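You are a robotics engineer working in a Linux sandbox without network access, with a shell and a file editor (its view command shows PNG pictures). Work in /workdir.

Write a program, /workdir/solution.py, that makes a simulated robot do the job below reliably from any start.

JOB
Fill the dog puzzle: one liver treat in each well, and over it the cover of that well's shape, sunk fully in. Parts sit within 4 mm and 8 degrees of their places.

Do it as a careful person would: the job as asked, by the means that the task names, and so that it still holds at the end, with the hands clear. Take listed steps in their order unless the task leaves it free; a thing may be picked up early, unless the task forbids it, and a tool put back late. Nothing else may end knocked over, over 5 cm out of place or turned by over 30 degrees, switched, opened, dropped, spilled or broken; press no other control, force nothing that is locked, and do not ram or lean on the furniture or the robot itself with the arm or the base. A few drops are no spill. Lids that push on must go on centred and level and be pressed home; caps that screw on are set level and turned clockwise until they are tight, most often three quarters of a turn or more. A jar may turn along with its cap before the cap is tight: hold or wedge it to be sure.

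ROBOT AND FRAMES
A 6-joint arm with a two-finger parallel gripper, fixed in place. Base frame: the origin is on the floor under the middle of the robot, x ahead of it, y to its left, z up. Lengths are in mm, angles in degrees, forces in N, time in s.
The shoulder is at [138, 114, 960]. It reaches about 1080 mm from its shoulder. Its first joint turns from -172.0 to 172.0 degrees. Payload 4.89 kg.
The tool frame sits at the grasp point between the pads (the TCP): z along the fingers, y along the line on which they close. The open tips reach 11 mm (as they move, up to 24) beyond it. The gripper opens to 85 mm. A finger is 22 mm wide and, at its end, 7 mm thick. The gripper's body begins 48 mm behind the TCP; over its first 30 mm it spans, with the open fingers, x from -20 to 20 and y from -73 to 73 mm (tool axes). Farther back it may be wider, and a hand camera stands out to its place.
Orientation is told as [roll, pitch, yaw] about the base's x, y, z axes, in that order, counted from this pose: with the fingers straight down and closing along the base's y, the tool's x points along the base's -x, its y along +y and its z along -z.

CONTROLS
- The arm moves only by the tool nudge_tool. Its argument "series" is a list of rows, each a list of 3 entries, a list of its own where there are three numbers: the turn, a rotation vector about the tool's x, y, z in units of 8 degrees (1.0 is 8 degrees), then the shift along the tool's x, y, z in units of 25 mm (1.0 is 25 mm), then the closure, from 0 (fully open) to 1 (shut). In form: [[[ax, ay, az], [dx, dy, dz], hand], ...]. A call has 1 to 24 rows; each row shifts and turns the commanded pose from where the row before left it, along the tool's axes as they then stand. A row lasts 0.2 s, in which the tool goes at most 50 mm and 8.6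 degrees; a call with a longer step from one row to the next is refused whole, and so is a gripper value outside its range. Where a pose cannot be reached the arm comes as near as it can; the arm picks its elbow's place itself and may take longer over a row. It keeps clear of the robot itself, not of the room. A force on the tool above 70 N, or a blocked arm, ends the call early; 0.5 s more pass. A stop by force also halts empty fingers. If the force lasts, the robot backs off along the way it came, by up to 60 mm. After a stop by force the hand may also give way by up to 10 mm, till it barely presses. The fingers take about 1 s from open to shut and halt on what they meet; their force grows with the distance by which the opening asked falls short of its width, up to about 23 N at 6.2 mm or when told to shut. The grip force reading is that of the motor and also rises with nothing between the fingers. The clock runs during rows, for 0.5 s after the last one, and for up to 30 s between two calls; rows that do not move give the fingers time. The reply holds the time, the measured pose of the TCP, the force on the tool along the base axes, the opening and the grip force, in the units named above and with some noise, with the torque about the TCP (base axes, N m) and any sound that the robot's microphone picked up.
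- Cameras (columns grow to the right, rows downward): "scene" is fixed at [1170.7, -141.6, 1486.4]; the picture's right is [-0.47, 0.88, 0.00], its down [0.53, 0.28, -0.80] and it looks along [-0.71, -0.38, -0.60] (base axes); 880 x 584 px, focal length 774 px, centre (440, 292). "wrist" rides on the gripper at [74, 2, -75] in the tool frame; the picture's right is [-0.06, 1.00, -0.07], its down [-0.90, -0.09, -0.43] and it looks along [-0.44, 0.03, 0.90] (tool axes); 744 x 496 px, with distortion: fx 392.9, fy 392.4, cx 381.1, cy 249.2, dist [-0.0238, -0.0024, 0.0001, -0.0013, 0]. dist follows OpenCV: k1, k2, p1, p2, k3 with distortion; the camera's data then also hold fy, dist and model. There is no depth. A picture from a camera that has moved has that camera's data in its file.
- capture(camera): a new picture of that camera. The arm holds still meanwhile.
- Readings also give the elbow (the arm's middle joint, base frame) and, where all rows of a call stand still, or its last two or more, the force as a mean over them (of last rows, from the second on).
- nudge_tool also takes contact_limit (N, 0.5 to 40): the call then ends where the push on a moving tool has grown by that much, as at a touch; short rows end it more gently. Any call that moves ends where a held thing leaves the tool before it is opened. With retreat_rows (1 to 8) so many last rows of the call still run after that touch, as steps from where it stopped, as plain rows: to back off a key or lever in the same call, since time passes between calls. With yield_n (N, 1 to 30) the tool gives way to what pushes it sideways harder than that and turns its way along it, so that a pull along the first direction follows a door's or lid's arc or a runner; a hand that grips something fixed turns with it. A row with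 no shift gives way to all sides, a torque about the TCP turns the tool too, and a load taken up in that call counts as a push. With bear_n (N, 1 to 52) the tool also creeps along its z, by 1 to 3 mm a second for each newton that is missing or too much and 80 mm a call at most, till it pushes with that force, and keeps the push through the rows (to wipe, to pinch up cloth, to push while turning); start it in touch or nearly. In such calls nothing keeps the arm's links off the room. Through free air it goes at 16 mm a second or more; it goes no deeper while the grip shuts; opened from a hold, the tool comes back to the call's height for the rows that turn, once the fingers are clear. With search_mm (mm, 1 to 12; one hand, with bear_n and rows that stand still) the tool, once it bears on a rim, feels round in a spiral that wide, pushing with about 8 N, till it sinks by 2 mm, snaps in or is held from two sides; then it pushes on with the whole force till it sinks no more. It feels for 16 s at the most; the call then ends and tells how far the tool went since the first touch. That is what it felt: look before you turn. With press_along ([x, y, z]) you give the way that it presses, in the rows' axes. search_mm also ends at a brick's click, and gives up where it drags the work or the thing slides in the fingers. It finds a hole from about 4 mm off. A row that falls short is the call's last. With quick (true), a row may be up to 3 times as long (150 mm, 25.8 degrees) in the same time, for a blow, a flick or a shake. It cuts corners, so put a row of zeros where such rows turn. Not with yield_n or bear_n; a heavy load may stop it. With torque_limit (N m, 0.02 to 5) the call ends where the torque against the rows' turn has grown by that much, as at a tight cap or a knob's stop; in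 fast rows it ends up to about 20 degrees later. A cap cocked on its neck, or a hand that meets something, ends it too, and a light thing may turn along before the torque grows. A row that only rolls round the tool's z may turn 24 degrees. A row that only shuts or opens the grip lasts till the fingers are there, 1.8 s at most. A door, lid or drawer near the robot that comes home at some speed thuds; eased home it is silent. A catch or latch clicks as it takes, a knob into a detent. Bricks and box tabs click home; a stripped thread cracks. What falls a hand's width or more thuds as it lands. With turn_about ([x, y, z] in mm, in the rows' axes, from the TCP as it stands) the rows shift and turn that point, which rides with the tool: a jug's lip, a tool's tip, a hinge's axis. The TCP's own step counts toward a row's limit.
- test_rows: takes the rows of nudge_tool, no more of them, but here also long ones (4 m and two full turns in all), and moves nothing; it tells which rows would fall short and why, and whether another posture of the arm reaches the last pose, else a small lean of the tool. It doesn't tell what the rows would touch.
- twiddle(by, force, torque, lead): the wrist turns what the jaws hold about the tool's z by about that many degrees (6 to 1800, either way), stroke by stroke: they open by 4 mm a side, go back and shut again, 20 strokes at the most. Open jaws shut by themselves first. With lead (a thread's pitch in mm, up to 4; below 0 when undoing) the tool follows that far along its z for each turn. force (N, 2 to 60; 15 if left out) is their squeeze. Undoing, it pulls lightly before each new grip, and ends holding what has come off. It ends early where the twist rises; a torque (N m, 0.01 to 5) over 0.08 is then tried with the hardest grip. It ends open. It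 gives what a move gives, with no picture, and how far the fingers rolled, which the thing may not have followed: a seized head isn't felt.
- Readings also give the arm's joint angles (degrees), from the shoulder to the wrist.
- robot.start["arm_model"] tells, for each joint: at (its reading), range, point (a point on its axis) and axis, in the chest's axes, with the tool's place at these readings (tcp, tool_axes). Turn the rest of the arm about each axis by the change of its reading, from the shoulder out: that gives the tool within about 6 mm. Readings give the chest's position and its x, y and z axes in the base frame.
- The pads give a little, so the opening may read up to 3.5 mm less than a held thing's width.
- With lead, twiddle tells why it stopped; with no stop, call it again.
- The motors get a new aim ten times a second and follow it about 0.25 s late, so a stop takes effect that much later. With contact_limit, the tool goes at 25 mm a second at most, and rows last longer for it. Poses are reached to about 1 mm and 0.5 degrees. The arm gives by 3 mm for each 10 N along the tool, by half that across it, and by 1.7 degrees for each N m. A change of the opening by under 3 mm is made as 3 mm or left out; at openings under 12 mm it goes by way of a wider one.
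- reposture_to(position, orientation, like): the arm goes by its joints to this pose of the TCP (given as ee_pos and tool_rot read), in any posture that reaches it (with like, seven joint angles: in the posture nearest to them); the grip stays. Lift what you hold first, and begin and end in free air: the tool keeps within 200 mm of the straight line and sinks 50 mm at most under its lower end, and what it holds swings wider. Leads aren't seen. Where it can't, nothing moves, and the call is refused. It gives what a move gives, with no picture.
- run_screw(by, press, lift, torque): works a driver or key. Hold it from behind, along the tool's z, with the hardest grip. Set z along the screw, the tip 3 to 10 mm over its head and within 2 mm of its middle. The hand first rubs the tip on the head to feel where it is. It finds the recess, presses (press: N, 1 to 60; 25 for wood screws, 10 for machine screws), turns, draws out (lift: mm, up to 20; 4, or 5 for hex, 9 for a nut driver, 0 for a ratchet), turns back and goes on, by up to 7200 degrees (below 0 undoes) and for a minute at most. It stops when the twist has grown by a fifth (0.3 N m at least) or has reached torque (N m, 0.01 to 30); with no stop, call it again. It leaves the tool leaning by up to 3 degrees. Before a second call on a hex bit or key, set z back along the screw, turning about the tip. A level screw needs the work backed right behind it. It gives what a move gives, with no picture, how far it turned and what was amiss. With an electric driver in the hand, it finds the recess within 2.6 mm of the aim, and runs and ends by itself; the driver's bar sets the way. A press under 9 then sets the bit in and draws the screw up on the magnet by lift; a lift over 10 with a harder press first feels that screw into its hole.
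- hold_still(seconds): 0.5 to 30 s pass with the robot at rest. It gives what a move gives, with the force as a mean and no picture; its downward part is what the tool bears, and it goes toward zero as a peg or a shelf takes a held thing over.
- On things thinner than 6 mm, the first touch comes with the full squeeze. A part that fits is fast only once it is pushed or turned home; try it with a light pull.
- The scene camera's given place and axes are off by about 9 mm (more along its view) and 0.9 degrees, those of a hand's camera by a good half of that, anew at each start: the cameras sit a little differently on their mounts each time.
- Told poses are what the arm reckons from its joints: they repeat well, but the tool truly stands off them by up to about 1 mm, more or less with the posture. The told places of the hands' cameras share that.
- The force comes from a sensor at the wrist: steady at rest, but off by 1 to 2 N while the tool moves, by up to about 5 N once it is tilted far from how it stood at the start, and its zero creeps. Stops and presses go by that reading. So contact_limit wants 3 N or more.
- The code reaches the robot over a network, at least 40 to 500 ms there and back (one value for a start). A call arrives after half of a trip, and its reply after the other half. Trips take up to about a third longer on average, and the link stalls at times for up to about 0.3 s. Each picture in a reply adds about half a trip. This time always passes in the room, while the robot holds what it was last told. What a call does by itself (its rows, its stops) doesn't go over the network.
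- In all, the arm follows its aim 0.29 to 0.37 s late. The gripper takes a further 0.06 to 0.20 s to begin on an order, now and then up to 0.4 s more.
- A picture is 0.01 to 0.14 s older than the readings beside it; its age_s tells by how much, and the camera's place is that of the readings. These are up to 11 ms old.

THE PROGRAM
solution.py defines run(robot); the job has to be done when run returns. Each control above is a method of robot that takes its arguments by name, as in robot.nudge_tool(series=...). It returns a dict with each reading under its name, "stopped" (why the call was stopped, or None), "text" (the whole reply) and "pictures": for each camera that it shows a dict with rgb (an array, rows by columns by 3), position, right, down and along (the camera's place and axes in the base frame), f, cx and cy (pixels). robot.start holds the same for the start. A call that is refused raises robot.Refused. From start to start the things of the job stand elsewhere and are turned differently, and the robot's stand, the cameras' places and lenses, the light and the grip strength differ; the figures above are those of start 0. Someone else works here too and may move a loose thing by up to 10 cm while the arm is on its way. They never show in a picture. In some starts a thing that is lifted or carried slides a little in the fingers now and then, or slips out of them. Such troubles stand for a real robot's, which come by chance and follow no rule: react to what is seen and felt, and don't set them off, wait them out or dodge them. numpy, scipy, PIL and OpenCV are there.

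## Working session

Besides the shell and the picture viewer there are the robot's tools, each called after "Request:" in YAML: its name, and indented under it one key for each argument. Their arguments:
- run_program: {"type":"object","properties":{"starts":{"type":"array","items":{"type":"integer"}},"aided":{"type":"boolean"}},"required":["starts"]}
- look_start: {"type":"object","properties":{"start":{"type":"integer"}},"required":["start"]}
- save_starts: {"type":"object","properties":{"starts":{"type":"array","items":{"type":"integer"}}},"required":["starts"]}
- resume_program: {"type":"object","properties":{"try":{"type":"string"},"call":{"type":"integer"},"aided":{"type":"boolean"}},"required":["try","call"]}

Start 0 reads:
clock: 0.0
ee_pos: [535.9, -164.9, 1124.7]
tool_rot: [0.0, 0.0, -0.1]
ft_force: [0.0, 0.0, 0.0]
torque: [0.0, 0.0, 0.0]
opening: 85.1
gripper_force: 0.0
joint angles: [-34.5, -0.8, 0.0, 93.5, 92.7, 90.0, -34.5]
elbow: [59.0, 9.0, 1385.1]
chest position: [-0.0, -0.0, 960.1]
chest axes: [[1.0, 0.0, 0.0], [0.0, 1.0, 0.0], [0.0, 0.0, 1.0]]
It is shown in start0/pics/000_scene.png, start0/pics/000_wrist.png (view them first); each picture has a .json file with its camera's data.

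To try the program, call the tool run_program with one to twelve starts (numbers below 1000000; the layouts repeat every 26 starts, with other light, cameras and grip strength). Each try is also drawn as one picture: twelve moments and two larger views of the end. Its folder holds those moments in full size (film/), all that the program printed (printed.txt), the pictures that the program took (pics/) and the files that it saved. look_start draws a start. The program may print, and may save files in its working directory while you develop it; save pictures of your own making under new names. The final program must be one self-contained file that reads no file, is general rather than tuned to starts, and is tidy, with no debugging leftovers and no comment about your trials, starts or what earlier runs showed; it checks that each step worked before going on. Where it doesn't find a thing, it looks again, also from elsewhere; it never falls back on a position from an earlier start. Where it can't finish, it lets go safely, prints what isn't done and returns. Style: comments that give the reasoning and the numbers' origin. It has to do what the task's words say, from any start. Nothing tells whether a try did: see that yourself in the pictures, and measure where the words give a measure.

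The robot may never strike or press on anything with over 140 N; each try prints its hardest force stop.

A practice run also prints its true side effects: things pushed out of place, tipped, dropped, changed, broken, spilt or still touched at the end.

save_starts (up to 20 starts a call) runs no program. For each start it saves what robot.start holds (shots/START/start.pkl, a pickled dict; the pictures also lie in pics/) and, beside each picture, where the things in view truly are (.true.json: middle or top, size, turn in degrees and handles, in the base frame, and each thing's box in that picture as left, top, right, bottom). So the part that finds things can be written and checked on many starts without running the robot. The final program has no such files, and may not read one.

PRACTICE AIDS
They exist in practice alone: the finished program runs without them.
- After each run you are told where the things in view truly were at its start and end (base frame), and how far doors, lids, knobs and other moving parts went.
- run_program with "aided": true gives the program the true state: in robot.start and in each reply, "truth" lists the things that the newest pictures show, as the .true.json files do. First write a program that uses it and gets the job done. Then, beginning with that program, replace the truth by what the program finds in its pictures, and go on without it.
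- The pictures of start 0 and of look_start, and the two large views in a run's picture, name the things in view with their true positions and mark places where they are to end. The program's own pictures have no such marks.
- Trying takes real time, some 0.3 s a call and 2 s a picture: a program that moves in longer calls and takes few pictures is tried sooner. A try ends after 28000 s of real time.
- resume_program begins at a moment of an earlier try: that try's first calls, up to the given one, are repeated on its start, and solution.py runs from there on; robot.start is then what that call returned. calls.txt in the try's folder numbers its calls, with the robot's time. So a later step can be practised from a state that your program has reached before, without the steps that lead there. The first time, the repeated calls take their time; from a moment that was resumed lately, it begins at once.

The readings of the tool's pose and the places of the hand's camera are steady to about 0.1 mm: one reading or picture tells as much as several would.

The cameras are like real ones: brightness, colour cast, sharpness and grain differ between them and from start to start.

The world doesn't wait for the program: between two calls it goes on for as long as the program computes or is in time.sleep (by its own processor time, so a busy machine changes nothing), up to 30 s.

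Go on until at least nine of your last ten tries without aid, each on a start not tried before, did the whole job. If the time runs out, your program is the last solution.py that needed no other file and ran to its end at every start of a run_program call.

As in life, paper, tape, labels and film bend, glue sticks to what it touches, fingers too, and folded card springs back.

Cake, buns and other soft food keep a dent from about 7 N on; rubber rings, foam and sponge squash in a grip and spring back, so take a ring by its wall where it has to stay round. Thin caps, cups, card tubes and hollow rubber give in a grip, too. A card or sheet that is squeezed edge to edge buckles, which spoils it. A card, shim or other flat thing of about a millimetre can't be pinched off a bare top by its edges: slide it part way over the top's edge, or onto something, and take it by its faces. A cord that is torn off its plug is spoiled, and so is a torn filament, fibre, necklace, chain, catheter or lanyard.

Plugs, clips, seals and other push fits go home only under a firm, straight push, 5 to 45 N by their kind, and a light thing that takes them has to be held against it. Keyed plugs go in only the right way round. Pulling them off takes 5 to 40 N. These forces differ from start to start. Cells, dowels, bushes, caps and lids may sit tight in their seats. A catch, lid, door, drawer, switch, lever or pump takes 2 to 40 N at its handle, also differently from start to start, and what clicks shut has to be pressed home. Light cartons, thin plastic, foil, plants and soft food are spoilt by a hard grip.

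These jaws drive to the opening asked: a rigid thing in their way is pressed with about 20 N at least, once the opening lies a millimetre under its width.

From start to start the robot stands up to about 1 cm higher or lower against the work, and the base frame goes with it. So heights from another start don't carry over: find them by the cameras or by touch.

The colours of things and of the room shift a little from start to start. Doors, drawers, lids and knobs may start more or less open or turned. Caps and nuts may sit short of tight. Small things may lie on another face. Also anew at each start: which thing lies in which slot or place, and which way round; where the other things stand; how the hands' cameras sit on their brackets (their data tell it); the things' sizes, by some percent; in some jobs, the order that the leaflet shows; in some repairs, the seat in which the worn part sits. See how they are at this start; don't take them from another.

```bash
cd /workdir && ls -laR . | head -50 && cat start0/pics/*.json; nproc; python3 -c "import cv2, scipy, numpy; print(cv2.__version__, scipy.__version__, numpy.__version__)"
```

```text
.:
total 16
drwxr-xr-x  4 agent agent 4096 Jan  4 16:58 .
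drwxr-xr-x 22 root  root  4096 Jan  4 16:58 ..
drwxr-xr-x  2 agent agent 4096 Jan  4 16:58 pics
drwxr-xr-x  3 agent agent 4096 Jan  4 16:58 start0

./pics:
total 8
drwxr-xr-x 2 agent agent 4096 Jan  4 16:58 .
drwxr-xr-x 4 agent agent 4096 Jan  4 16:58 ..

./start0:
total 12
drwxr-xr-x 3 agent agent 4096 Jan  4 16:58 .
drwxr-xr-x 4 agent agent 4096 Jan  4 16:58 ..
drwxr-xr-x 2 agent agent 4096 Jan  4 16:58 pics

./start0/pics:
total 1228
drwxr-xr-x 2 agent agent   4096 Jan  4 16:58 .
drwxr-xr-x 3 agent agent   4096 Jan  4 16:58 ..
-rw-r--r-- 1 agent agent    195 Jan  1  1970 000_scene.json
-rw-r--r-- 1 agent agent 773063 Jan  1  1970 000_scene.png
-rw-r--r-- 1 agent agent    277 Jan  1  1970 000_wrist.json
-rw-r--r-- 1 agent agent 464608 Jan  1  1970 000_wrist.png
{"position": [1170.7, -141.6, 1486.4], "right": [-0.4693, 0.8831, 0.0], "down": [0.5299, 0.2816, -0.8], "along": [-0.7064, -0.3754, -0.6001], "f": 774.3, "cx": 440.0, "cy": 292.0, "age_s": 0.119}{"position": [461.0, -163.1, 1200.4], "right": [0.0668, 0.9954, 0.0683], "down": [0.8967, -0.0899, 0.4334], "along": [0.4375, 0.0323, -0.8987], "f": 392.9, "cx": 381.1, "cy": 249.2, "fy": 392.4, "dist": [-0.0238, -0.0024, 0.0001, -0.0013, 0], "model": "radial", "age_s": 0.044}2
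4.12.0 1.16.1 2.3.5
```

View /workdir/start0/pics/000_scene.png

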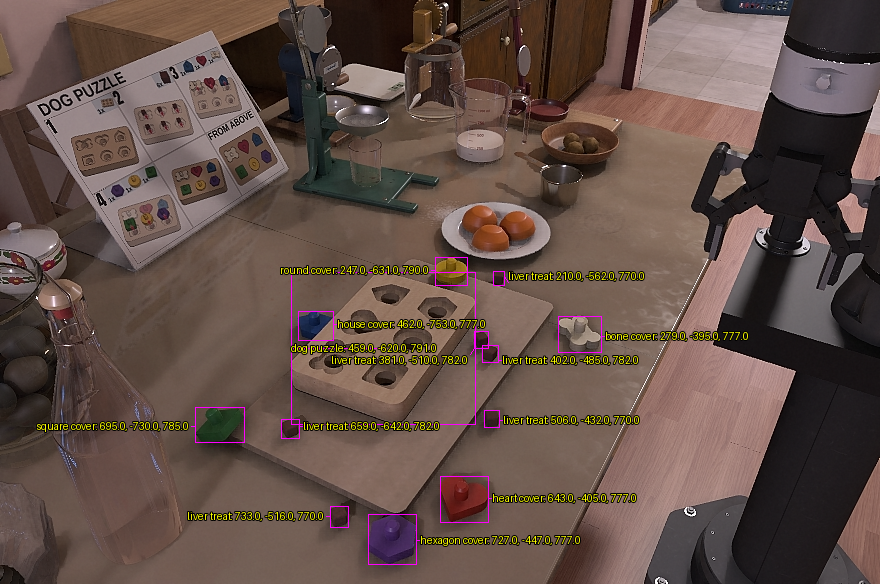

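View /workdir/start0/pics/000_wrist.png

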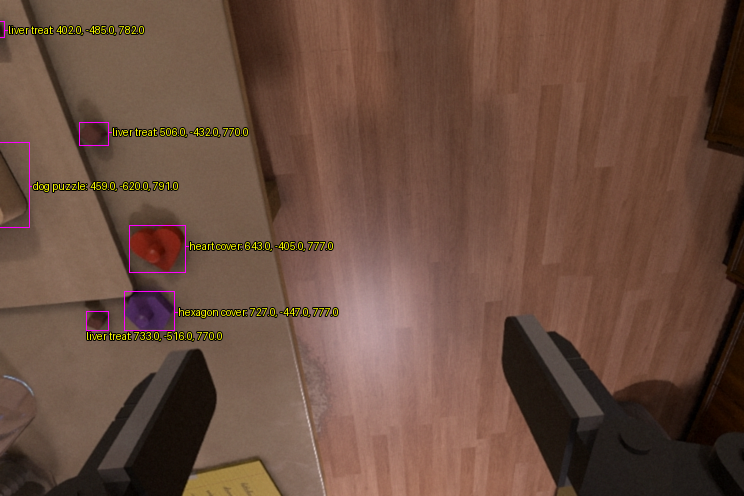

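Request:
save_starts:
  starts: [0,1,2,3,4,5,6,7,8,9,10,11,12]

```text
shots/0: start.pkl, pics/000_scene.true.json, pics/000_wrist.true.json
shots/1: start.pkl, pics/000_scene.true.json, pics/000_wrist.true.json
shots/2: start.pkl, pics/000_scene.true.json, pics/000_wrist.true.json
shots/3: start.pkl, pics/000_scene.true.json, pics/000_wrist.true.json
shots/4: start.pkl, pics/000_scene.true.json, pics/000_wrist.true.json
shots/5: start.pkl, pics/000_scene.true.json, pics/000_wrist.true.json
shots/6: start.pkl, pics/000_scene.true.json, pics/000_wrist.true.json
shots/7: start.pkl, pics/000_scene.true.json, pics/000_wrist.true.json
shots/8: start.pkl, pics/000_scene.true.json, pics/000_wrist.true.json
shots/9: start.pkl, pics/000_scene.true.json, pics/000_wrist.true.json
shots/10: start.pkl, pics/000_scene.true.json, pics/000_wrist.true.json
shots/11: start.pkl, pics/000_scene.true.json, pics/000_wrist.true.json
shots/12: start.pkl, pics/000_scene.true.json, pics/000_wrist.true.json
```

Request:
look_start:
  start: 1

```text
clock: 0.0
ee_pos: [405.0, -179.4, 1033.5]
tool_rot: [-0.1, 0.0, -0.1]
ft_force: [0.0, 0.0, 0.0]
torque: [0.0, 0.0, 0.0]
opening: 85.2
gripper_force: 0.2
joint angles: [-47.5, -15.8, 0.0, 119.6, 103.8, 90.1, -47.5]
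elbow: [-12.9, 90.2, 1369.0]
chest position: [0.1, -0.1, 960.0]
chest axes: [[1.0, -0.0005, 0.0], [0.0005, 1.0, 0.0], [0.0, 0.0, 1.0]]
pictures: runs/002_start1/pics/000_scene.png, runs/002_start1/pics/000_wrist.png
```

```bash
cd /workdir && ls -R shots/0 && cat shots/0/pics/000_scene.true.json && python3 -c "
import pickle
d=pickle.load(open('shots/0/start.pkl','rb'))
for k,v in d.items():
    if k=='pictures':
        for c,p in v.items(): print(c,{a:(b if a!='rgb' else b.shape) for a,b in p.items()})
    else: print(k,repr(v))
"
```

```text
shots/0:
pics
start.pkl

shots/0/pics:
000_scene.json
000_scene.png
000_scene.true.json
000_wrist.json
000_wrist.png
000_wrist.true.json
{"time_s": 0.0, "things": [{"name": "dog puzzle", "centre": [459.0, -620.0, 791.0], "size": [257.0, 171.0, 35.0], "yaw": -176.0, "tilt": 0, "foot_top_z": [773.0, 809.0], "box": [291, 272, 475, 424]}, {"name": "liver treat", "centre": [733.0, -516.0, 770.0], "size": [17.0, 17.0, 17.0], "yaw": 49.0, "tilt": 0, "foot_top_z": [761.0, 778.0], "box": [330, 506, 348, 527]}, {"name": "liver treat", "centre": [402.0, -485.0, 782.0], "size": [17.0, 17.0, 17.0], "yaw": -93.0, "tilt": 0, "foot_top_z": [773.0, 791.0], "box": [482, 345, 498, 362]}, {"name": "liver treat", "centre": [659.0, -642.0, 782.0], "size": [17.0, 17.0, 17.0], "yaw": -118.0, "tilt": 0, "foot_top_z": [773.0, 791.0], "box": [281, 419, 299, 438]}, {"name": "liver treat", "centre": [506.0, -432.0, 770.0], "size": [17.0, 17.0, 17.0], "yaw": -144.0, "tilt": 90, "foot_top_z": [761.0, 778.0], "box": [484, 410, 499, 427]}, {"name": "liver treat", "centre": [210.0, -562.0, 770.0], "size": [17.0, 17.0, 17.0], "yaw": -70.0, "tilt": 90, "foot_top_z": [761.0, 778.0], "box": [493, 271, 504, 285]}, {"name": "liver treat", "centre": [381.0, -510.0, 782.0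], "size": [17.0, 17.0, 17.0], "yaw": -36.0, "tilt": 0, "foot_top_z": [773.0, 791.0], "box": [474, 331, 488, 348]}, {"name": "bone cover", "centre": [279.0, -395.0, 777.0], "size": [65.0, 47.0, 32.0], "yaw": 47.0, "tilt": 0, "foot_top_z": [761.0, 793.0], "box": [558, 316, 601, 352]}, {"name": "heart cover", "centre": [643.0, -405.0, 777.0], "size": [59.0, 54.0, 32.0], "yaw": 94.0, "tilt": 0, "foot_top_z": [761.0, 793.0], "box": [440, 476, 488, 522]}, {"name": "house cover", "centre": [462.0, -753.0, 777.0], "size": [45.0, 53.0, 32.0], "yaw": -176.0, "tilt": 0, "foot_top_z": [761.0, 793.0], "box": [298, 311, 333, 340]}, {"name": "square cover", "centre": [695.0, -730.0, 785.0], "size": [46.0, 46.0, 32.0], "yaw": 96.0, "tilt": 26, "foot_top_z": [761.0, 810.0], "box": [195, 407, 244, 442]}, {"name": "round cover", "centre": [247.0, -631.0, 790.0], "size": [53.0, 53.0, 32.0], "yaw": -27.0, "tilt": 0, "foot_top_z": [773.0, 806.0], "box": [435, 257, 467, 285]}, {"name": "hexagon cover", "centre": [727.0, -447.0, 777.0], "size": [57.0, 50.0, 32.0], "yaw": 24.0, "tilt": 0, "foot_top_z": [761.0, 793.0], "box": [368, 514, 416, 564]}]}stopped None
text 'clock: 0.0\nee_pos: [535.9, -164.9, 1124.7]\ntool_rot: [0.0, 0.0, -0.1]\nft_force: [0.0, 0.0, 0.0]\ntorque: [0.0, 0.0, 0.0]\nopening: 85.1\ngripper_force: 0.0\njoint angles: [-34.5, -0.8, 0.0, 93.5, 92.7, 90.0, -34.5]\nelbow: [59.0, 9.0, 1385.1]\nchest position: [-0.0, -0.0, 960.1]\nchest axes: [[1.0, 0.0, 0.0], [0.0, 1.0, 0.0], [0.0, 0.0, 1.0]]'
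clock 0.0
ee_pos [535.9, -164.9, 1124.7]
tool_rot [0.0, 0.0, -0.1]
ft_force [0.0, 0.0, 0.0]
torque [0.0, 0.0, 0.0]
opening 85.1
gripper_force 0.0
joint angles [-34.5, -0.8, 0.0, 93.5, 92.7, 90.0, -34.5]
elbow [59.0, 9.0, 1385.1]
chest position [-0.0, -0.0, 960.1]
chest axes [[1.0, 0.0, 0.0], [0.0, 1.0, 0.0], [0.0, 0.0, 1.0]]
scene {'position': array([1170.7, -141.6, 1486.4]), 'right': array([-0.4693,  0.8831,  0.    ]), 'down': array([ 0.5299,  0.2816, -0.8   ]), 'along': array([-0.7064, -0.3754, -0.6001]), 'f': 774.3, 'cx': 440.0, 'cy': 292.0, 'age_s': 0.119, 'rgb': (584, 880, 3)}
wrist {'position': array([ 461. , -163.1, 1200.4]), 'right': array([0.0668, 0.9954, 0.0683]), 'down': array([ 0.8967, -0.0899,  0.4334]), 'along': array([ 0.4375,  0.0323, -0.8987]), 'f': 392.9, 'cx': 381.1, 'cy': 249.2, 'fy': 392.4, 'dist': array([-0.0238, -0.0024,  0.0001, -0.0013,  0.    ]), 'model': 'radial', 'age_s': 0.044, 'rgb': (496, 744, 3)}
arm_model {'at': [-34.54, -0.85, 0.0, 93.52, 92.71, 89.99, -34.47], 'range': [[-170.0, 170.0], [-95.0, 112.0], [0.0, 0.0], [2.0, 164.0], [-66.0, 273.0], [-170.0, 170.0], [-175.0, 175.0]], 'point': [[60.0, 0.0, 0.0], [138.2, 113.7, 0.0], [138.2, 113.7, 0.0], [58.8, 9.3, 425.0], [381.3, -212.7, 406.7], [453.3, -108.0, 406.7], [535.8, -164.8, 306.8]], 'axis': [[0.0, 0.0, 1.0], [0.567, 0.8238, 0.0], [0.0, 0.0, 0.0], [0.567, 0.8238, 0.0], [-0.567, -0.8238, 0.0], [-0.8238, 0.567, -0.0008], [0.0007, -0.0004, -1.0]], 'slides': [False, False, False, False, False, False, False], 'tcp': [535.9, -164.8, 164.8], 'tool_axes': [[-1.0, 0.0012, -0.0007], [0.0012, 1.0, -0.0004], [0.0007, -0.0004, -1.0]]}
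```

View /workdir/runs/002_start1/pics/000_scene.png

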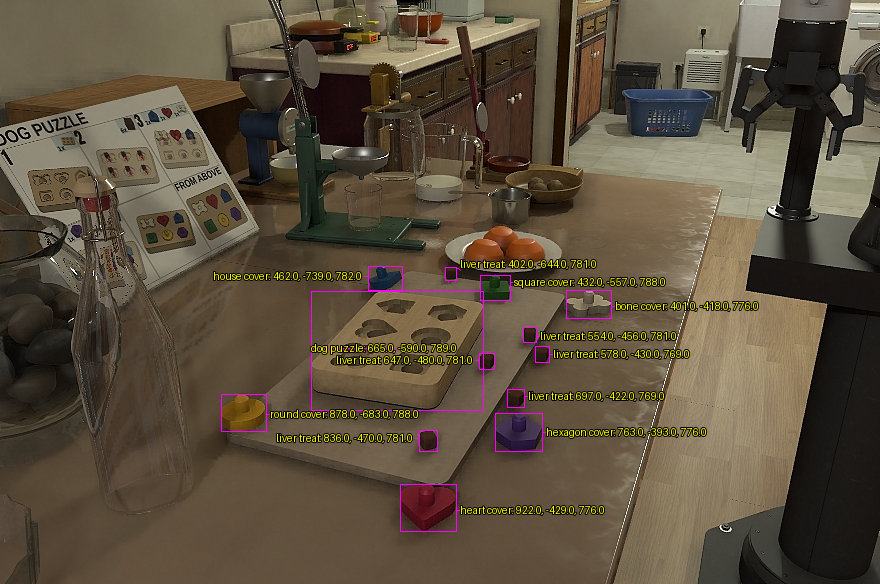

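```bash
cd /workdir && python3 -c "
import pickle,json
for s in range(13):
    d=pickle.load(open(f'shots/{s}/start.pkl','rb'))
    t=json.load(open(f'shots/{s}/pics/000_scene.true.json'))
    p=d['pictures']
    print('== start',s,d['ee_pos'],d['tool_rot'],d['joint angles'],'scene',p['scene']['position'],p['scene']['along'],p['scene']['f'],p['scene'].get('dist'),p['scene']['rgb'].shape)
    w=p['wrist']; print('   wrist',w['position']-d['ee_pos'],w['along'],w['f'],w['dist'],w['rgb'].shape)
    for x in t['things']: print('   ',x['name'],x['centre'],x['size'],x['yaw'],x['tilt'],x['foot_top_z'], {k:v for k,v in x.items() if k not in ('name','centre','size','yaw','tilt','foot_top_z','box')})
"
python3 -c "
import cv2,numpy as np
ims=[cv2.imread(f'/workdir/shots/{s}/pics/000_scene.png') for s in range(13)]
for k in range(3):
    a=ims[1+4*k:5+4*k]
    cv2.imwrite(f'/workdir/pics/m{k}.png',np.vstack([np.hstack(a[:2]),np.hstack(a[2:])]))
"
```

```text
== start 0 [535.9, -164.9, 1124.7] [0.0, 0.0, -0.1] [-34.5, -0.8, 0.0, 93.5, 92.7, 90.0, -34.5] scene [1170.7 -141.6 1486.4] [-0.7064 -0.3754 -0.6001] 774.3 None (584, 880, 3)
   wrist [-74.9   1.8  75.7] [ 0.4375  0.0323 -0.8987] 392.9 [-0.0238 -0.0024  0.0001 -0.0013  0.    ] (496, 744, 3)
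    dog puzzle [459.0, -620.0, 791.0] [257.0, 171.0, 35.0] -176.0 0 [773.0, 809.0] {}
    liver treat [733.0, -516.0, 770.0] [17.0, 17.0, 17.0] 49.0 0 [761.0, 778.0] {}
    liver treat [402.0, -485.0, 782.0] [17.0, 17.0, 17.0] -93.0 0 [773.0, 791.0] {}
    liver treat [659.0, -642.0, 782.0] [17.0, 17.0, 17.0] -118.0 0 [773.0, 791.0] {}
    liver treat [506.0, -432.0, 770.0] [17.0, 17.0, 17.0] -144.0 90 [761.0, 778.0] {}
    liver treat [210.0, -562.0, 770.0] [17.0, 17.0, 17.0] -70.0 90 [761.0, 778.0] {}
    liver treat [381.0, -510.0, 782.0] [17.0, 17.0, 17.0] -36.0 0 [773.0, 791.0] {}
    bone cover [279.0, -395.0, 777.0] [65.0, 47.0, 32.0] 47.0 0 [761.0, 793.0] {}
    heart cover [643.0, -405.0, 777.0] [59.0, 54.0, 32.0] 94.0 0 [761.0, 793.0] {}
    house cover [462.0, -753.0, 777.0] [45.0, 53.0, 32.0] -176.0 0 [761.0, 793.0] {}
    square cover [695.0, -730.0, 785.0] [46.0, 46.0, 32.0] 96.0 26 [761.0, 810.0] {}
    round cover [247.0, -631.0, 790.0] [53.0, 53.0, 32.0] -27.0 0 [773.0, 806.0] {}
    hexagon cover [727.0, -447.0, 777.0] [57.0, 50.0, 32.0] 24.0 0 [761.0, 793.0] {}
== start 1 [405.0, -179.4, 1033.5] [-0.1, 0.0, -0.1] [-47.5, -15.8, 0.0, 119.6, 103.8, 90.1, -47.5] scene [1481.  -141.4 1276.5] [-0.8275 -0.3908 -0.4031] 802.3 None (584, 880, 3)
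   wrist [-79.3  -2.   80.4] [ 0.4585 -0.0331 -0.8881] 461.9 [ 0.0311 -0.0129  0.0004 -0.001   0.    ] (496, 744, 3)
    dog puzzle [665.0, -590.0, 789.0] [240.0, 160.0, 33.0] -171.0 0 [773.0, 806.0] {}
    liver treat [836.0, -470.0, 781.0] [16.0, 16.0, 16.0] 139.0 0 [773.0, 789.0] {}
    liver treat [578.0, -430.0, 769.0] [16.0, 16.0, 16.0] -175.0 90 [761.0, 777.0] {}
    liver treat [647.0, -480.0, 781.0] [16.0, 16.0, 16.0] -179.0 0 [773.0, 789.0] {}
    liver treat [402.0, -644.0, 781.0] [16.0, 16.0, 16.0] 124.0 0 [773.0, 789.0] {}
    liver treat [554.0, -456.0, 781.0] [16.0, 16.0, 16.0] 16.0 0 [773.0, 789.0] {}
    liver treat [697.0, -422.0, 769.0] [16.0, 16.0, 16.0] -9.0 90 [761.0, 777.0] {}
    bone cover [401.0, -418.0, 776.0] [61.0, 44.0, 30.0] -44.0 0 [761.0, 791.0] {}
    heart cover [922.0, -429.0, 776.0] [55.0, 51.0, 30.0] 110.0 0 [761.0, 791.0] {}
    house cover [462.0, -739.0, 782.0] [42.0, 49.0, 30.0] -179.0 17 [760.0, 804.0] {}
    square cover [432.0, -557.0, 788.0] [43.0, 43.0, 30.0] 116.0 0 [773.0, 803.0] {}
    round cover [878.0, -683.0, 788.0] [49.0, 49.0, 30.0] -88.0 0 [773.0, 803.0] {}
    hexagon cover [763.0, -393.0, 776.0] [53.0, 47.0, 30.0] -56.0 0 [761.0, 791.0] {}
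== start 2 [416.9, -456.3, 1052.4] [0.0, 0.0, 0.0] [-65.3, 10.9, 0.0, 91.3, 102.2, 90.0, -65.3] scene [1166.  -263.  1648.1] [-0.5908 -0.28   -0.7567] 752.1 None (584, 880, 3)
   wrist [-80.6  -2.5  78.7] [ 0.4067 -0.0146 -0.9135] 448.8 [-0.0133  0.0111 -0.0007  0.0002  0.    ] (496, 744, 3)
    dog puzzle [564.0, -558.0, 782.0] [225.0, 150.0, 31.0] -179.0 0 [766.0, 797.0] {}
    liver treat [632.0, -402.0, 774.0] [15.0, 15.0, 15.0] 27.0 0 [766.0, 781.0] {}
    liver treat [775.0, -528.0, 774.0] [15.0, 15.0, 15.0] -24.0 0 [766.0, 781.0] {}
    liver treat [445.0, -437.0, 774.0] [15.0, 15.0, 15.0] -48.0 0 [766.0, 781.0] {}
    liver treat [502.0, -421.0, 774.0] [15.0, 15.0, 15.0] 4.0 0 [766.0, 781.0] {}
    liver treat [551.0, -454.0, 774.0] [15.0, 15.0, 15.0] 44.0 0 [766.0, 781.0] {}
    liver treat [586.0, -403.0, 774.0] [15.0, 15.0, 15.0] -23.0 0 [766.0, 781.0] {}
    bone cover [269.0, -475.0, 774.0] [57.0, 41.0, 28.0] 43.0 12 [753.0, 796.0] {}
    heart cover [817.0, -455.0, 768.0] [51.0, 48.0, 28.0] -47.0 0 [754.0, 782.0] {}
    house cover [398.0, -691.0, 780.0] [39.0, 46.0, 28.0] -151.0 0 [766.0, 794.0] {}
    square cover [841.0, -590.0, 768.0] [40.0, 40.0, 28.0] -102.0 0 [754.0, 782.0] {}
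    round cover [300.0, -612.0, 774.0] [46.0, 46.0, 28.0] -39.0 17 [751.0, 797.0] {}
    hexagon cover [704.0, -316.0, 768.0] [50.0, 44.0, 28.0] -26.0 0 [754.0, 782.0] {}
    treat board [556.0, -533.0, 760.0] [487.0, 261.0, 12.0] -170.0 0 [754.0, 766.0] {}
    orange half [159.0, -652.0, 781.0] [70.0, 70.0, 34.0] -27.0 9 [759.0, 804.0] {}
    orange half [123.0, -594.0, 781.0] [70.0, 70.0, 34.0] -27.0 9 [757.0, 805.0] {}
== start 3 [225.6, -427.4, 1110.3] [0.0, 0.0, 0.1] [-85.8, -7.1, 0.0, 101.4, 94.3, 90.0, -85.9] scene [1073.9 -245.7 1669.9] [-0.5286 -0.3235 -0.7848] 731.2 None (584, 880, 3)
   wrist [-83.1  -0.7  81.8] [ 0.3752  0.0678 -0.9245] 472.5 [ 0.0245  0.0002  0.0007 -0.0004  0.    ] (496, 744, 3)
    dog puzzle [594.0, -575.0, 788.0] [241.0, 160.0, 33.0] -160.0 0 [771.0, 805.0] {}
    liver treat [796.0, -467.0, 779.0] [16.0, 16.0, 16.0] 153.0 0 [771.0, 787.0] {}
    liver treat [525.0, -416.0, 767.0] [16.0, 16.0, 16.0] 71.0 0 [759.0, 775.0] {}
    liver treat [484.0, -485.0, 779.0] [16.0, 16.0, 16.0] -164.0 0 [771.0, 787.0] {}
    liver treat [560.0, -462.0, 779.0] [16.0, 16.0, 16.0] -111.0 0 [771.0, 787.0] {}
    liver treat [613.0, -397.0, 767.0] [16.0, 16.0, 16.0] 129.0 0 [759.0, 775.0] {}
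    liver treat [418.0, -434.0, 767.0] [16.0, 16.0, 16.0] -6.0 0 [759.0, 775.0] {}
    bone cover [288.0, -494.0, 782.0] [61.0, 44.0, 30.0] -99.0 25 [759.0, 805.0] {}
    heart cover [715.0, -331.0, 774.0] [55.0, 51.0, 30.0] -88.0 0 [759.0, 789.0] {}
    house cover [381.0, -669.0, 786.0] [42.0, 49.0, 30.0] -112.0 0 [771.0, 802.0] {}
    square cover [384.0, -561.0, 786.0] [43.0, 43.0, 30.0] -55.0 0 [771.0, 802.0] {}
    round cover [824.0, -604.0, 786.0] [49.0, 49.0, 30.0] 122.0 0 [771.0, 802.0] {}
    hexagon cover [758.0, -425.0, 786.0] [53.0, 47.0, 30.0] -79.0 0 [771.0, 802.0] {}
    orange half [223.0, -664.0, 785.0] [68.0, 68.0, 33.0] -67.0 9 [762.0, 808.0] {}
    orange half [163.0, -689.0, 785.0] [68.0, 68.0, 33.0] -67.0 9 [762.0, 808.0] {}
    fruit plate [200.0, -694.0, 769.0] [197.0, 197.0, 21.0] -67.0 0 [759.0, 780.0] {}
== start 4 [-122.2, -766.3, 1032.3] [0.0, 0.0, 0.0] [-113.1, 42.0, 0.0, 48.3, 90.2, 90.0, -113.1] scene [1022.7 -640.6 1478.1] [-0.7428 -0.1205 -0.6585] 648.5 None (584, 880, 3)
   wrist [-80.1   3.   78.5] [ 0.4218  0.0515 -0.9052] 449.4 [ 0.0138 -0.0106  0.0001 -0.0002  0.    ] (496, 744, 3)
    dog puzzle [401.0, -790.0, 790.0] [256.0, 171.0, 35.0] 176.0 0 [772.0, 808.0] {}
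    liver treat [628.0, -794.0, 781.0] [17.0, 17.0, 17.0] -54.0 0 [772.0, 789.0] {}
    liver treat [480.0, -626.0, 781.0] [17.0, 17.0, 17.0] -10.0 0 [772.0, 789.0] {}
    liver treat [461.0, -674.0, 781.0] [17.0, 17.0, 17.0] 89.0 0 [772.0, 789.0] {}
    liver treat [324.0, -609.0, 781.0] [17.0, 17.0, 17.0] -65.0 0 [772.0, 789.0] {}
    liver treat [269.0, -573.0, 769.0] [17.0, 17.0, 17.0] 169.0 0 [760.0, 777.0] {}
    liver treat [415.0, -623.0, 781.0] [17.0, 17.0, 17.0] -15.0 0 [772.0, 789.0] {}
    bone cover [206.0, -585.0, 788.0] [65.0, 47.0, 32.0] 18.0 0 [772.0, 804.0] {}
    heart cover [211.0, -702.0, 788.0] [59.0, 54.0, 32.0] 35.0 0 [772.0, 804.0] {}
    house cover [166.0, -795.0, 788.0] [45.0, 53.0, 32.0] 165.0 0 [772.0, 804.0] {}
    square cover [624.0, -733.0, 788.0] [46.0, 46.0, 32.0] -86.0 0 [772.0, 804.0] {}
    round cover [620.0, -866.0, 788.0] [52.0, 52.0, 32.0] -149.0 0 [772.0, 804.0] {}
    hexagon cover [608.0, -586.0, 776.0] [57.0, 50.0, 32.0] 26.0 0 [760.0, 792.0] {}
    cup of rice [-179.0, -755.0, 786.0] [165.0, 78.0, 52.0] -58.0 0 [760.0, 812.0] {'handles': [[-153.0, -796.0, 810.0]]}
    cream jug [-236.0, -883.0, 833.0] [173.0, 120.0, 145.0] 146.0 0 [760.0, 905.0] {'handles': [[-302.0, -838.0, 840.0]]}
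    orange half [-35.0, -754.0, 788.0] [71.0, 71.0, 35.0] -141.0 9 [765.0, 810.0] {}
== start 5 [-9.7, -475.2, 1040.5] [0.0, 0.0, 0.0] [-114.6, -2.3, 0.0, 107.4, 105.1, 90.0, -114.5] scene [1122.6 -583.9 1281.7] [-0.8686 -0.1985 -0.454 ] 760.0 None (584, 880, 3)
   wrist [-83.7  -4.3  78.7] [ 0.4331 -0.0498 -0.8999] 390.9 [ 0.0359 -0.0004  0.0004  0.001   0.    ] (496, 744, 3)
    dog puzzle [328.0, -823.0, 786.0] [225.0, 150.0, 31.0] 167.0 0 [771.0, 801.0] {}
    liver treat [462.0, -691.0, 766.0] [15.0, 15.0, 15.0] 101.0 0 [758.0, 773.0] {}
    liver treat [346.0, -671.0, 766.0] [15.0, 15.0, 15.0] 7.0 0 [758.0, 773.0] {}
    liver treat [387.0, -722.0, 778.0] [15.0, 15.0, 15.0] -111.0 0 [771.0, 786.0] {}
    liver treat [234.0, -686.0, 778.0] [15.0, 15.0, 15.0] 134.0 0 [771.0, 786.0] {}
    liver treat [205.0, -741.0, 778.0] [15.0, 15.0, 15.0] -138.0 0 [771.0, 786.0] {}
    liver treat [256.0, -635.0, 766.0] [15.0, 15.0, 15.0] -59.0 0 [758.0, 773.0] {}
    bone cover [137.0, -661.0, 785.0] [57.0, 41.0, 28.0] -21.0 0 [771.0, 799.0] {}
    heart cover [88.0, -750.0, 785.0] [51.0, 48.0, 28.0] -102.0 0 [771.0, 799.0] {}
    house cover [75.0, -898.0, 780.0] [39.0, 46.0, 28.0] -53.0 17 [758.0, 802.0] {}
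    square cover [527.0, -940.0, 785.0] [40.0, 40.0, 28.0] -28.0 0 [771.0, 799.0] {}
    round cover [566.0, -787.0, 785.0] [46.0, 46.0, 28.0] 71.0 0 [771.0, 799.0] {}
    hexagon cover [594.0, -697.0, 772.0] [50.0, 44.0, 28.0] 91.0 0 [758.0, 786.0] {}
    orange half [-59.0, -712.0, 784.0] [67.0, 67.0, 33.0] -147.0 9 [761.0, 807.0] {}
    fruit plate [-56.0, -750.0, 768.0] [196.0, 196.0, 20.0] -147.0 0 [758.0, 779.0] {}
    orange half [-23.0, -767.0, 784.0] [67.0, 67.0, 33.0] -146.0 9 [761.0, 807.0] {}
== start 6 [313.5, -399.9, 1032.7] [0.0, 0.0, 0.0] [-74.1, -3.0, 0.0, 109.3, 106.3, 90.0, -74.1] scene [1194.5 -109.5 1447.4] [-0.6647 -0.4756 -0.5761] 802.3 None (584, 880, 3)
   wrist [-85.8  -1.8  81.5] [ 0.4055 -0.0541 -0.9126] 403.4 [ 0.0181 -0.0125  0.0004 -0.0017  0.    ] (496, 744, 3)
    dog puzzle [537.0, -650.0, 785.0] [258.0, 172.0, 35.0] -162.0 0 [767.0, 802.0] {}
    liver treat [651.0, -484.0, 775.0] [17.0, 17.0, 17.0] 61.0 0 [767.0, 784.0] {}
    liver treat [347.0, -662.0, 775.0] [17.0, 17.0, 17.0] 177.0 0 [767.0, 784.0] {}
    liver treat [527.0, -469.0, 763.0] [17.0, 17.0, 17.0] -122.0 0 [755.0, 772.0] {}
    liver treat [543.0, -533.0, 775.0] [17.0, 17.0, 17.0] -149.0 0 [767.0, 784.0] {}
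    liver treat [392.0, -493.0, 763.0] [17.0, 17.0, 17.0] -179.0 0 [755.0, 772.0] {}
    liver treat [542.0, -492.0, 775.0] [17.0, 17.0, 17.0] 126.0 0 [767.0, 784.0] {}
    bone cover [300.0, -490.0, 776.0] [66.0, 47.0, 32.0] 175.0 14 [754.0, 799.0] {}
    heart cover [787.0, -574.0, 783.0] [59.0, 55.0, 32.0] 146.0 0 [767.0, 799.0] {}
    house cover [323.0, -715.0, 783.0] [45.0, 53.0, 32.0] 34.0 0 [767.0, 799.0] {}
    square cover [815.0, -657.0, 779.0] [46.0, 46.0, 32.0] 133.0 17 [754.0, 804.0] {}
    round cover [280.0, -655.0, 777.0] [53.0, 53.0, 32.0] 161.0 16 [752.0, 802.0] {}
    hexagon cover [738.0, -444.0, 779.0] [57.0, 50.0, 32.0] 81.0 20 [752.0, 806.0] {}
    orange half [160.0, -684.0, 780.0] [67.0, 67.0, 32.0] -57.0 9 [757.0, 803.0] {}
    treat board [546.0, -617.0, 761.0] [491.0, 262.0, 12.0] -172.0 0 [755.0, 767.0] {}
    fruit plate [143.0, -717.0, 765.0] [194.0, 194.0, 20.0] -58.0 0 [755.0, 775.0] {}
== start 7 [544.5, -343.9, 1023.0] [0.0, 0.0, 0.0] [-48.4, 13.9, 0.0, 92.1, 105.9, 90.0, -48.4] scene [1241.9 -113.8 1433. ] [-0.709  -0.4041 -0.5779] 786.9 None (584, 880, 3)
   wrist [-80.7  -3.5  77.9] [ 0.4286  0.057  -0.9017] 472.3 [ 0.0215 -0.0079  0.0016  0.0001  0.    ] (496, 744, 3)
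    dog puzzle [565.0, -552.0, 788.0] [233.0, 156.0, 32.0] -174.0 0 [772.0, 804.0] {}
    liver treat [805.0, -513.0, 780.0] [16.0, 16.0, 16.0] 95.0 0 [772.0, 787.0] {}
    liver treat [434.0, -461.0, 780.0] [16.0, 16.0, 16.0] 22.0 0 [772.0, 787.0] {}
    liver treat [553.0, -419.0, 780.0] [16.0, 16.0, 16.0] -97.0 0 [772.0, 787.0] {}
    liver treat [494.0, -396.0, 767.0] [16.0, 16.0, 16.0] 176.0 0 [759.0, 775.0] {}
    liver treat [386.0, -606.0, 780.0] [16.0, 16.0, 16.0] -95.0 0 [772.0, 787.0] {}
    liver treat [334.0, -574.0, 780.0] [16.0, 16.0, 16.0] 160.0 0 [772.0, 787.0] {}
    bone cover [368.0, -405.0, 782.0] [59.0, 43.0, 29.0] 150.0 17 [758.0, 805.0] {}
    heart cover [796.0, -434.0, 786.0] [53.0, 49.0, 29.0] 20.0 0 [772.0, 801.0] {}
    house cover [478.0, -713.0, 774.0] [41.0, 48.0, 29.0] -118.0 0 [759.0, 789.0] {}
    square cover [782.0, -655.0, 786.0] [42.0, 42.0, 29.0] -74.0 0 [772.0, 801.0] {}
    round cover [396.0, -537.0, 786.0] [48.0, 48.0, 29.0] -158.0 0 [772.0, 801.0] {}
    hexagon cover [766.0, -346.0, 774.0] [52.0, 45.0, 29.0] 85.0 0 [759.0, 789.0] {}
    treat board [576.0, -540.0, 766.0] [511.0, 251.0, 12.0] -178.0 0 [759.0, 772.0] {}
== start 8 [380.4, -440.8, 1129.0] [0.0, 0.0, 0.0] [-68.2, 4.9, 0.0, 86.9, 91.8, 90.0, -68.2] scene [1105.3 -355.2 1570.9] [-0.6527 -0.3208 -0.6864] 723.6 None (584, 880, 3)
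   wrist [-75.5  -5.2  76.4] [ 0.4355  0.049  -0.8989] 449.7 [ 0.0311  0.001  -0.0006  0.0005  0.    ] (496, 744, 3)
    dog puzzle [455.0, -706.0, 791.0] [250.0, 167.0, 34.0] 168.0 0 [774.0, 809.0] {}
    liver treat [639.0, -539.0, 770.0] [17.0, 17.0, 17.0] -30.0 0 [762.0, 779.0] {}
    liver treat [442.0, -510.0, 770.0] [17.0, 17.0, 17.0] -134.0 0 [762.0, 779.0] {}
    liver treat [440.0, -574.0, 782.0] [17.0, 17.0, 17.0] 81.0 0 [774.0, 791.0] {}
    liver treat [395.0, -507.0, 770.0] [17.0, 17.0, 17.0] -158.0 0 [762.0, 779.0] {}
    liver treat [349.0, -497.0, 770.0] [17.0, 17.0, 17.0] 152.0 0 [762.0, 779.0] {}
    liver treat [555.0, -529.0, 770.0] [17.0, 17.0, 17.0] -91.0 90 [762.0, 779.0] {}
    bone cover [288.0, -556.0, 790.0] [64.0, 46.0, 31.0] 165.0 0 [774.0, 805.0] {}
    heart cover [709.0, -695.0, 790.0] [57.0, 53.0, 31.0] -5.0 0 [774.0, 805.0] {}
    house cover [225.0, -738.0, 790.0] [44.0, 51.0, 31.0] 79.0 0 [774.0, 805.0] {}
    square cover [659.0, -751.0, 790.0] [45.0, 45.0, 31.0] -142.0 0 [774.0, 805.0] {}
    round cover [265.0, -614.0, 790.0] [51.0, 51.0, 31.0] 86.0 0 [774.0, 805.0] {}
    hexagon cover [722.0, -591.0, 790.0] [55.0, 49.0, 31.0] -175.0 0 [774.0, 805.0] {}
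    treat board [486.0, -668.0, 768.0] [511.0, 248.0, 12.0] 170.0 0 [762.0, 774.0] {}
== start 9 [226.1, -516.9, 1102.5] [0.0, 0.0, 0.0] [-86.5, 4.9, 0.0, 90.8, 95.7, 90.0, -86.5] scene [-304.2 -350.8 1187.3] [ 0.8916 -0.3217 -0.3185] 656.5 None (584, 880, 3)
   wrist [-83.5   5.2  77.2] [ 0.4913  0.0211 -0.8708] 467.3 [-0.0293  0.0016 -0.0013 -0.0018  0.    ] (496, 744, 3)
    dog puzzle [602.0, -616.0, 796.0] [226.0, 151.0, 31.0] 174.0 0 [780.0, 812.0] {}
    liver treat [811.0, -537.0, 788.0] [15.0, 15.0, 15.0] -180.0 0 [780.0, 796.0] {}
    liver treat [852.0, -639.0, 788.0] [15.0, 15.0, 15.0] 71.0 0 [780.0, 796.0] {}
    liver treat [344.0, -582.0, 776.0] [15.0, 15.0, 15.0] -46.0 0 [768.0, 783.0] {}
    liver treat [339.0, -629.0, 776.0] [15.0, 15.0, 15.0] 120.0 0 [768.0, 783.0] {}
    liver treat [386.0, -637.0, 788.0] [15.0, 15.0, 15.0] 169.0 0 [780.0, 796.0] {}
    liver treat [516.0, -467.0, 788.0] [15.0, 15.0, 15.0] -142.0 0 [780.0, 796.0] {}
    bone cover [425.0, -417.0, 782.0] [58.0, 41.0, 28.0] 154.0 0 [768.0, 796.0] {}
    heart cover [893.0, -527.0, 782.0] [52.0, 48.0, 28.0] -53.0 0 [768.0, 796.0] {}
    house cover [418.0, -698.0, 795.0] [39.0, 46.0, 28.0] -125.0 0 [780.0, 809.0] {}
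    square cover [441.0, -572.0, 795.0] [41.0, 41.0, 28.0] -141.0 0 [780.0, 809.0] {}
    round cover [844.0, -705.0, 795.0] [46.0, 46.0, 28.0] 141.0 0 [780.0, 809.0] {}
    hexagon cover [732.0, -422.0, 782.0] [50.0, 44.0, 28.0] -151.0 0 [768.0, 796.0] {}
    orange half [179.0, -627.0, 794.0] [67.0, 67.0, 33.0] -104.0 9 [771.0, 817.0] {}
    orange half [242.0, -643.0, 794.0] [67.0, 67.0, 33.0] -103.0 9 [771.0, 817.0] {}
    fruit plate [206.0, -653.0, 778.0] [196.0, 196.0, 20.0] -104.0 0 [768.0, 789.0] {}
== start 10 [507.4, -207.1, 1111.8] [-0.1, 0.2, 0.1] [-40.5, -2.2, 0.0, 96.7, 94.5, 90.2, -40.6] scene [1057.8  226.7 1318.8] [-0.5155 -0.7124 -0.4762] 802.3 None (584, 880, 3)
   wrist [-78.2   3.8  80.5] [ 0.4797  0.0021 -0.8774] 450.7 [ 0.0099 -0.0048 -0.0027 -0.0008  0.    ] (496, 744, 3)
    dog puzzle [589.0, -512.0, 779.0] [229.0, 152.0, 31.0] 177.0 0 [763.0, 794.0] {}
    liver treat [847.0, -333.0, 759.0] [15.0, 15.0, 15.0] 133.0 0 [751.0, 766.0] {}
    liver treat [630.0, -380.0, 771.0] [15.0, 15.0, 15.0] 180.0 0 [763.0, 778.0] {}
    liver treat [611.0, -408.0, 771.0] [15.0, 15.0, 15.0] 79.0 0 [763.0, 778.0] {}
    liver treat [558.0, -387.0, 771.0] [15.0, 15.0, 15.0] -2.0 0 [763.0, 778.0] {}
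    liver treat [508.0, -357.0, 759.0] [15.0, 15.0, 15.0] 169.0 0 [751.0, 766.0] {}
    liver treat [477.0, -406.0, 771.0] [15.0, 15.0, 15.0] -106.0 0 [763.0, 778.0] {}
    bone cover [383.0, -445.0, 777.0] [58.0, 42.0, 29.0] 170.0 0 [763.0, 791.0] {}
    heart cover [826.0, -457.0, 777.0] [52.0, 48.0, 29.0] 103.0 0 [763.0, 791.0] {}
    house cover [416.0, -606.0, 777.0] [40.0, 47.0, 29.0] -176.0 0 [763.0, 791.0] {}
    square cover [866.0, -564.0, 772.0] [41.0, 41.0, 29.0] 146.0 22 [751.0, 793.0] {}
    round cover [431.0, -511.0, 777.0] [47.0, 47.0, 29.0] -98.0 0 [763.0, 791.0] {}
    hexagon cover [710.0, -313.0, 772.0] [51.0, 45.0, 29.0] 91.0 18 [749.0, 794.0] {}
== start 11 [298.1, -311.8, 1072.7] [0.0, 0.0, -0.1] [-72.6, -16.4, 0.0, 114.2, 97.8, 90.0, -72.5] scene [1205.5 -564.5 1577.2] [-0.7332 -0.0484 -0.6783] 758.6 None (584, 880, 3)
   wrist [-79.1  -5.4  79.6] [ 0.4728  0.0301 -0.8806] 424.4 [ 0.0213  0.0045 -0.0009 -0.002   0.    ] (496, 744, 3)
    dog puzzle [447.0, -610.0, 790.0] [224.0, 149.0, 31.0] 163.0 0 [774.0, 805.0] {}
    liver treat [561.0, -485.0, 782.0] [15.0, 15.0, 15.0] -170.0 0 [774.0, 789.0] {}
    liver treat [721.0, -689.0, 770.0] [15.0, 15.0, 15.0] 132.0 0 [762.0, 777.0] {}
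    liver treat [185.0, -594.0, 770.0] [15.0, 15.0, 15.0] -103.0 0 [762.0, 777.0] {}
    liver treat [467.0, -502.0, 782.0] [15.0, 15.0, 15.0] -134.0 0 [774.0, 789.0] {}
    liver treat [324.0, -468.0, 782.0] [15.0, 15.0, 15.0] -41.0 0 [774.0, 789.0] {}
    liver treat [506.0, -450.0, 770.0] [15.0, 15.0, 15.0] 63.0 0 [762.0, 777.0] {}
    bone cover [241.0, -425.0, 776.0] [57.0, 41.0, 28.0] 7.0 0 [762.0, 790.0] {}
    heart cover [639.0, -432.0, 776.0] [51.0, 47.0, 28.0] 101.0 0 [762.0, 790.0] {}
    house cover [347.0, -764.0, 776.0] [39.0, 46.0, 28.0] -153.0 0 [762.0, 790.0] {}
    square cover [649.0, -659.0, 788.0] [40.0, 40.0, 28.0] -100.0 0 [774.0, 802.0] {}
    round cover [244.0, -564.0, 788.0] [46.0, 46.0, 28.0] 22.0 0 [774.0, 802.0] {}
    hexagon cover [663.0, -585.0, 788.0] [49.0, 44.0, 28.0] 66.0 0 [774.0, 802.0] {}
    treat board [452.0, -595.0, 768.0] [511.0, 258.0, 12.0] 178.0 0 [762.0, 774.0] {}
== start 12 [483.6, -302.4, 1119.6] [0.0, 0.0, -0.2] [-50.4, 1.6, 0.0, 91.8, 93.3, 90.0, -50.3] scene [1243.9 -315.1 1425.2] [-0.7762 -0.3031 -0.5529] 802.3 None (584, 880, 3)
   wrist [-84.1   4.3  80.2] [ 0.3662  0.0144 -0.9304] 394.2 [ 0.0081 -0.0039 -0.0003 -0.0008  0.    ] (496, 744, 3)
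    dog puzzle [465.0, -685.0, 796.0] [230.0, 153.0, 32.0] 173.0 0 [780.0, 812.0] {}
    liver treat [731.0, -553.0, 776.0] [15.0, 15.0, 15.0] -150.0 0 [768.0, 783.0] {}
    liver treat [477.0, -521.0, 776.0] [15.0, 15.0, 15.0] -174.0 90 [768.0, 783.0] {}
    liver treat [479.0, -587.0, 788.0] [15.0, 15.0, 15.0] 96.0 0 [780.0, 796.0] {}
    liver treat [433.0, -572.0, 788.0] [15.0, 15.0, 15.0] -177.0 0 [780.0, 796.0] {}
    liver treat [417.0, -513.0, 776.0] [15.0, 15.0, 15.0] -106.0 0 [768.0, 783.0] {}
    liver treat [337.0, -513.0, 776.0] [15.0, 15.0, 15.0] -55.0 0 [768.0, 783.0] {}
    bone cover [243.0, -502.0, 790.0] [58.0, 42.0, 29.0] -107.0 17 [767.0, 813.0] {}
    heart cover [738.0, -679.0, 782.0] [53.0, 49.0, 29.0] -154.0 0 [768.0, 797.0] {}
    house cover [322.0, -824.0, 782.0] [40.0, 47.0, 29.0] -68.0 0 [768.0, 797.0] {}
    square cover [698.0, -792.0, 795.0] [41.0, 41.0, 29.0] 95.0 0 [780.0, 809.0] {}
    round cover [276.0, -626.0, 795.0] [47.0, 47.0, 29.0] 86.0 0 [780.0, 809.0] {}
    hexagon cover [663.0, -522.0, 782.0] [51.0, 45.0, 29.0] -150.0 0 [768.0, 797.0] {}
```

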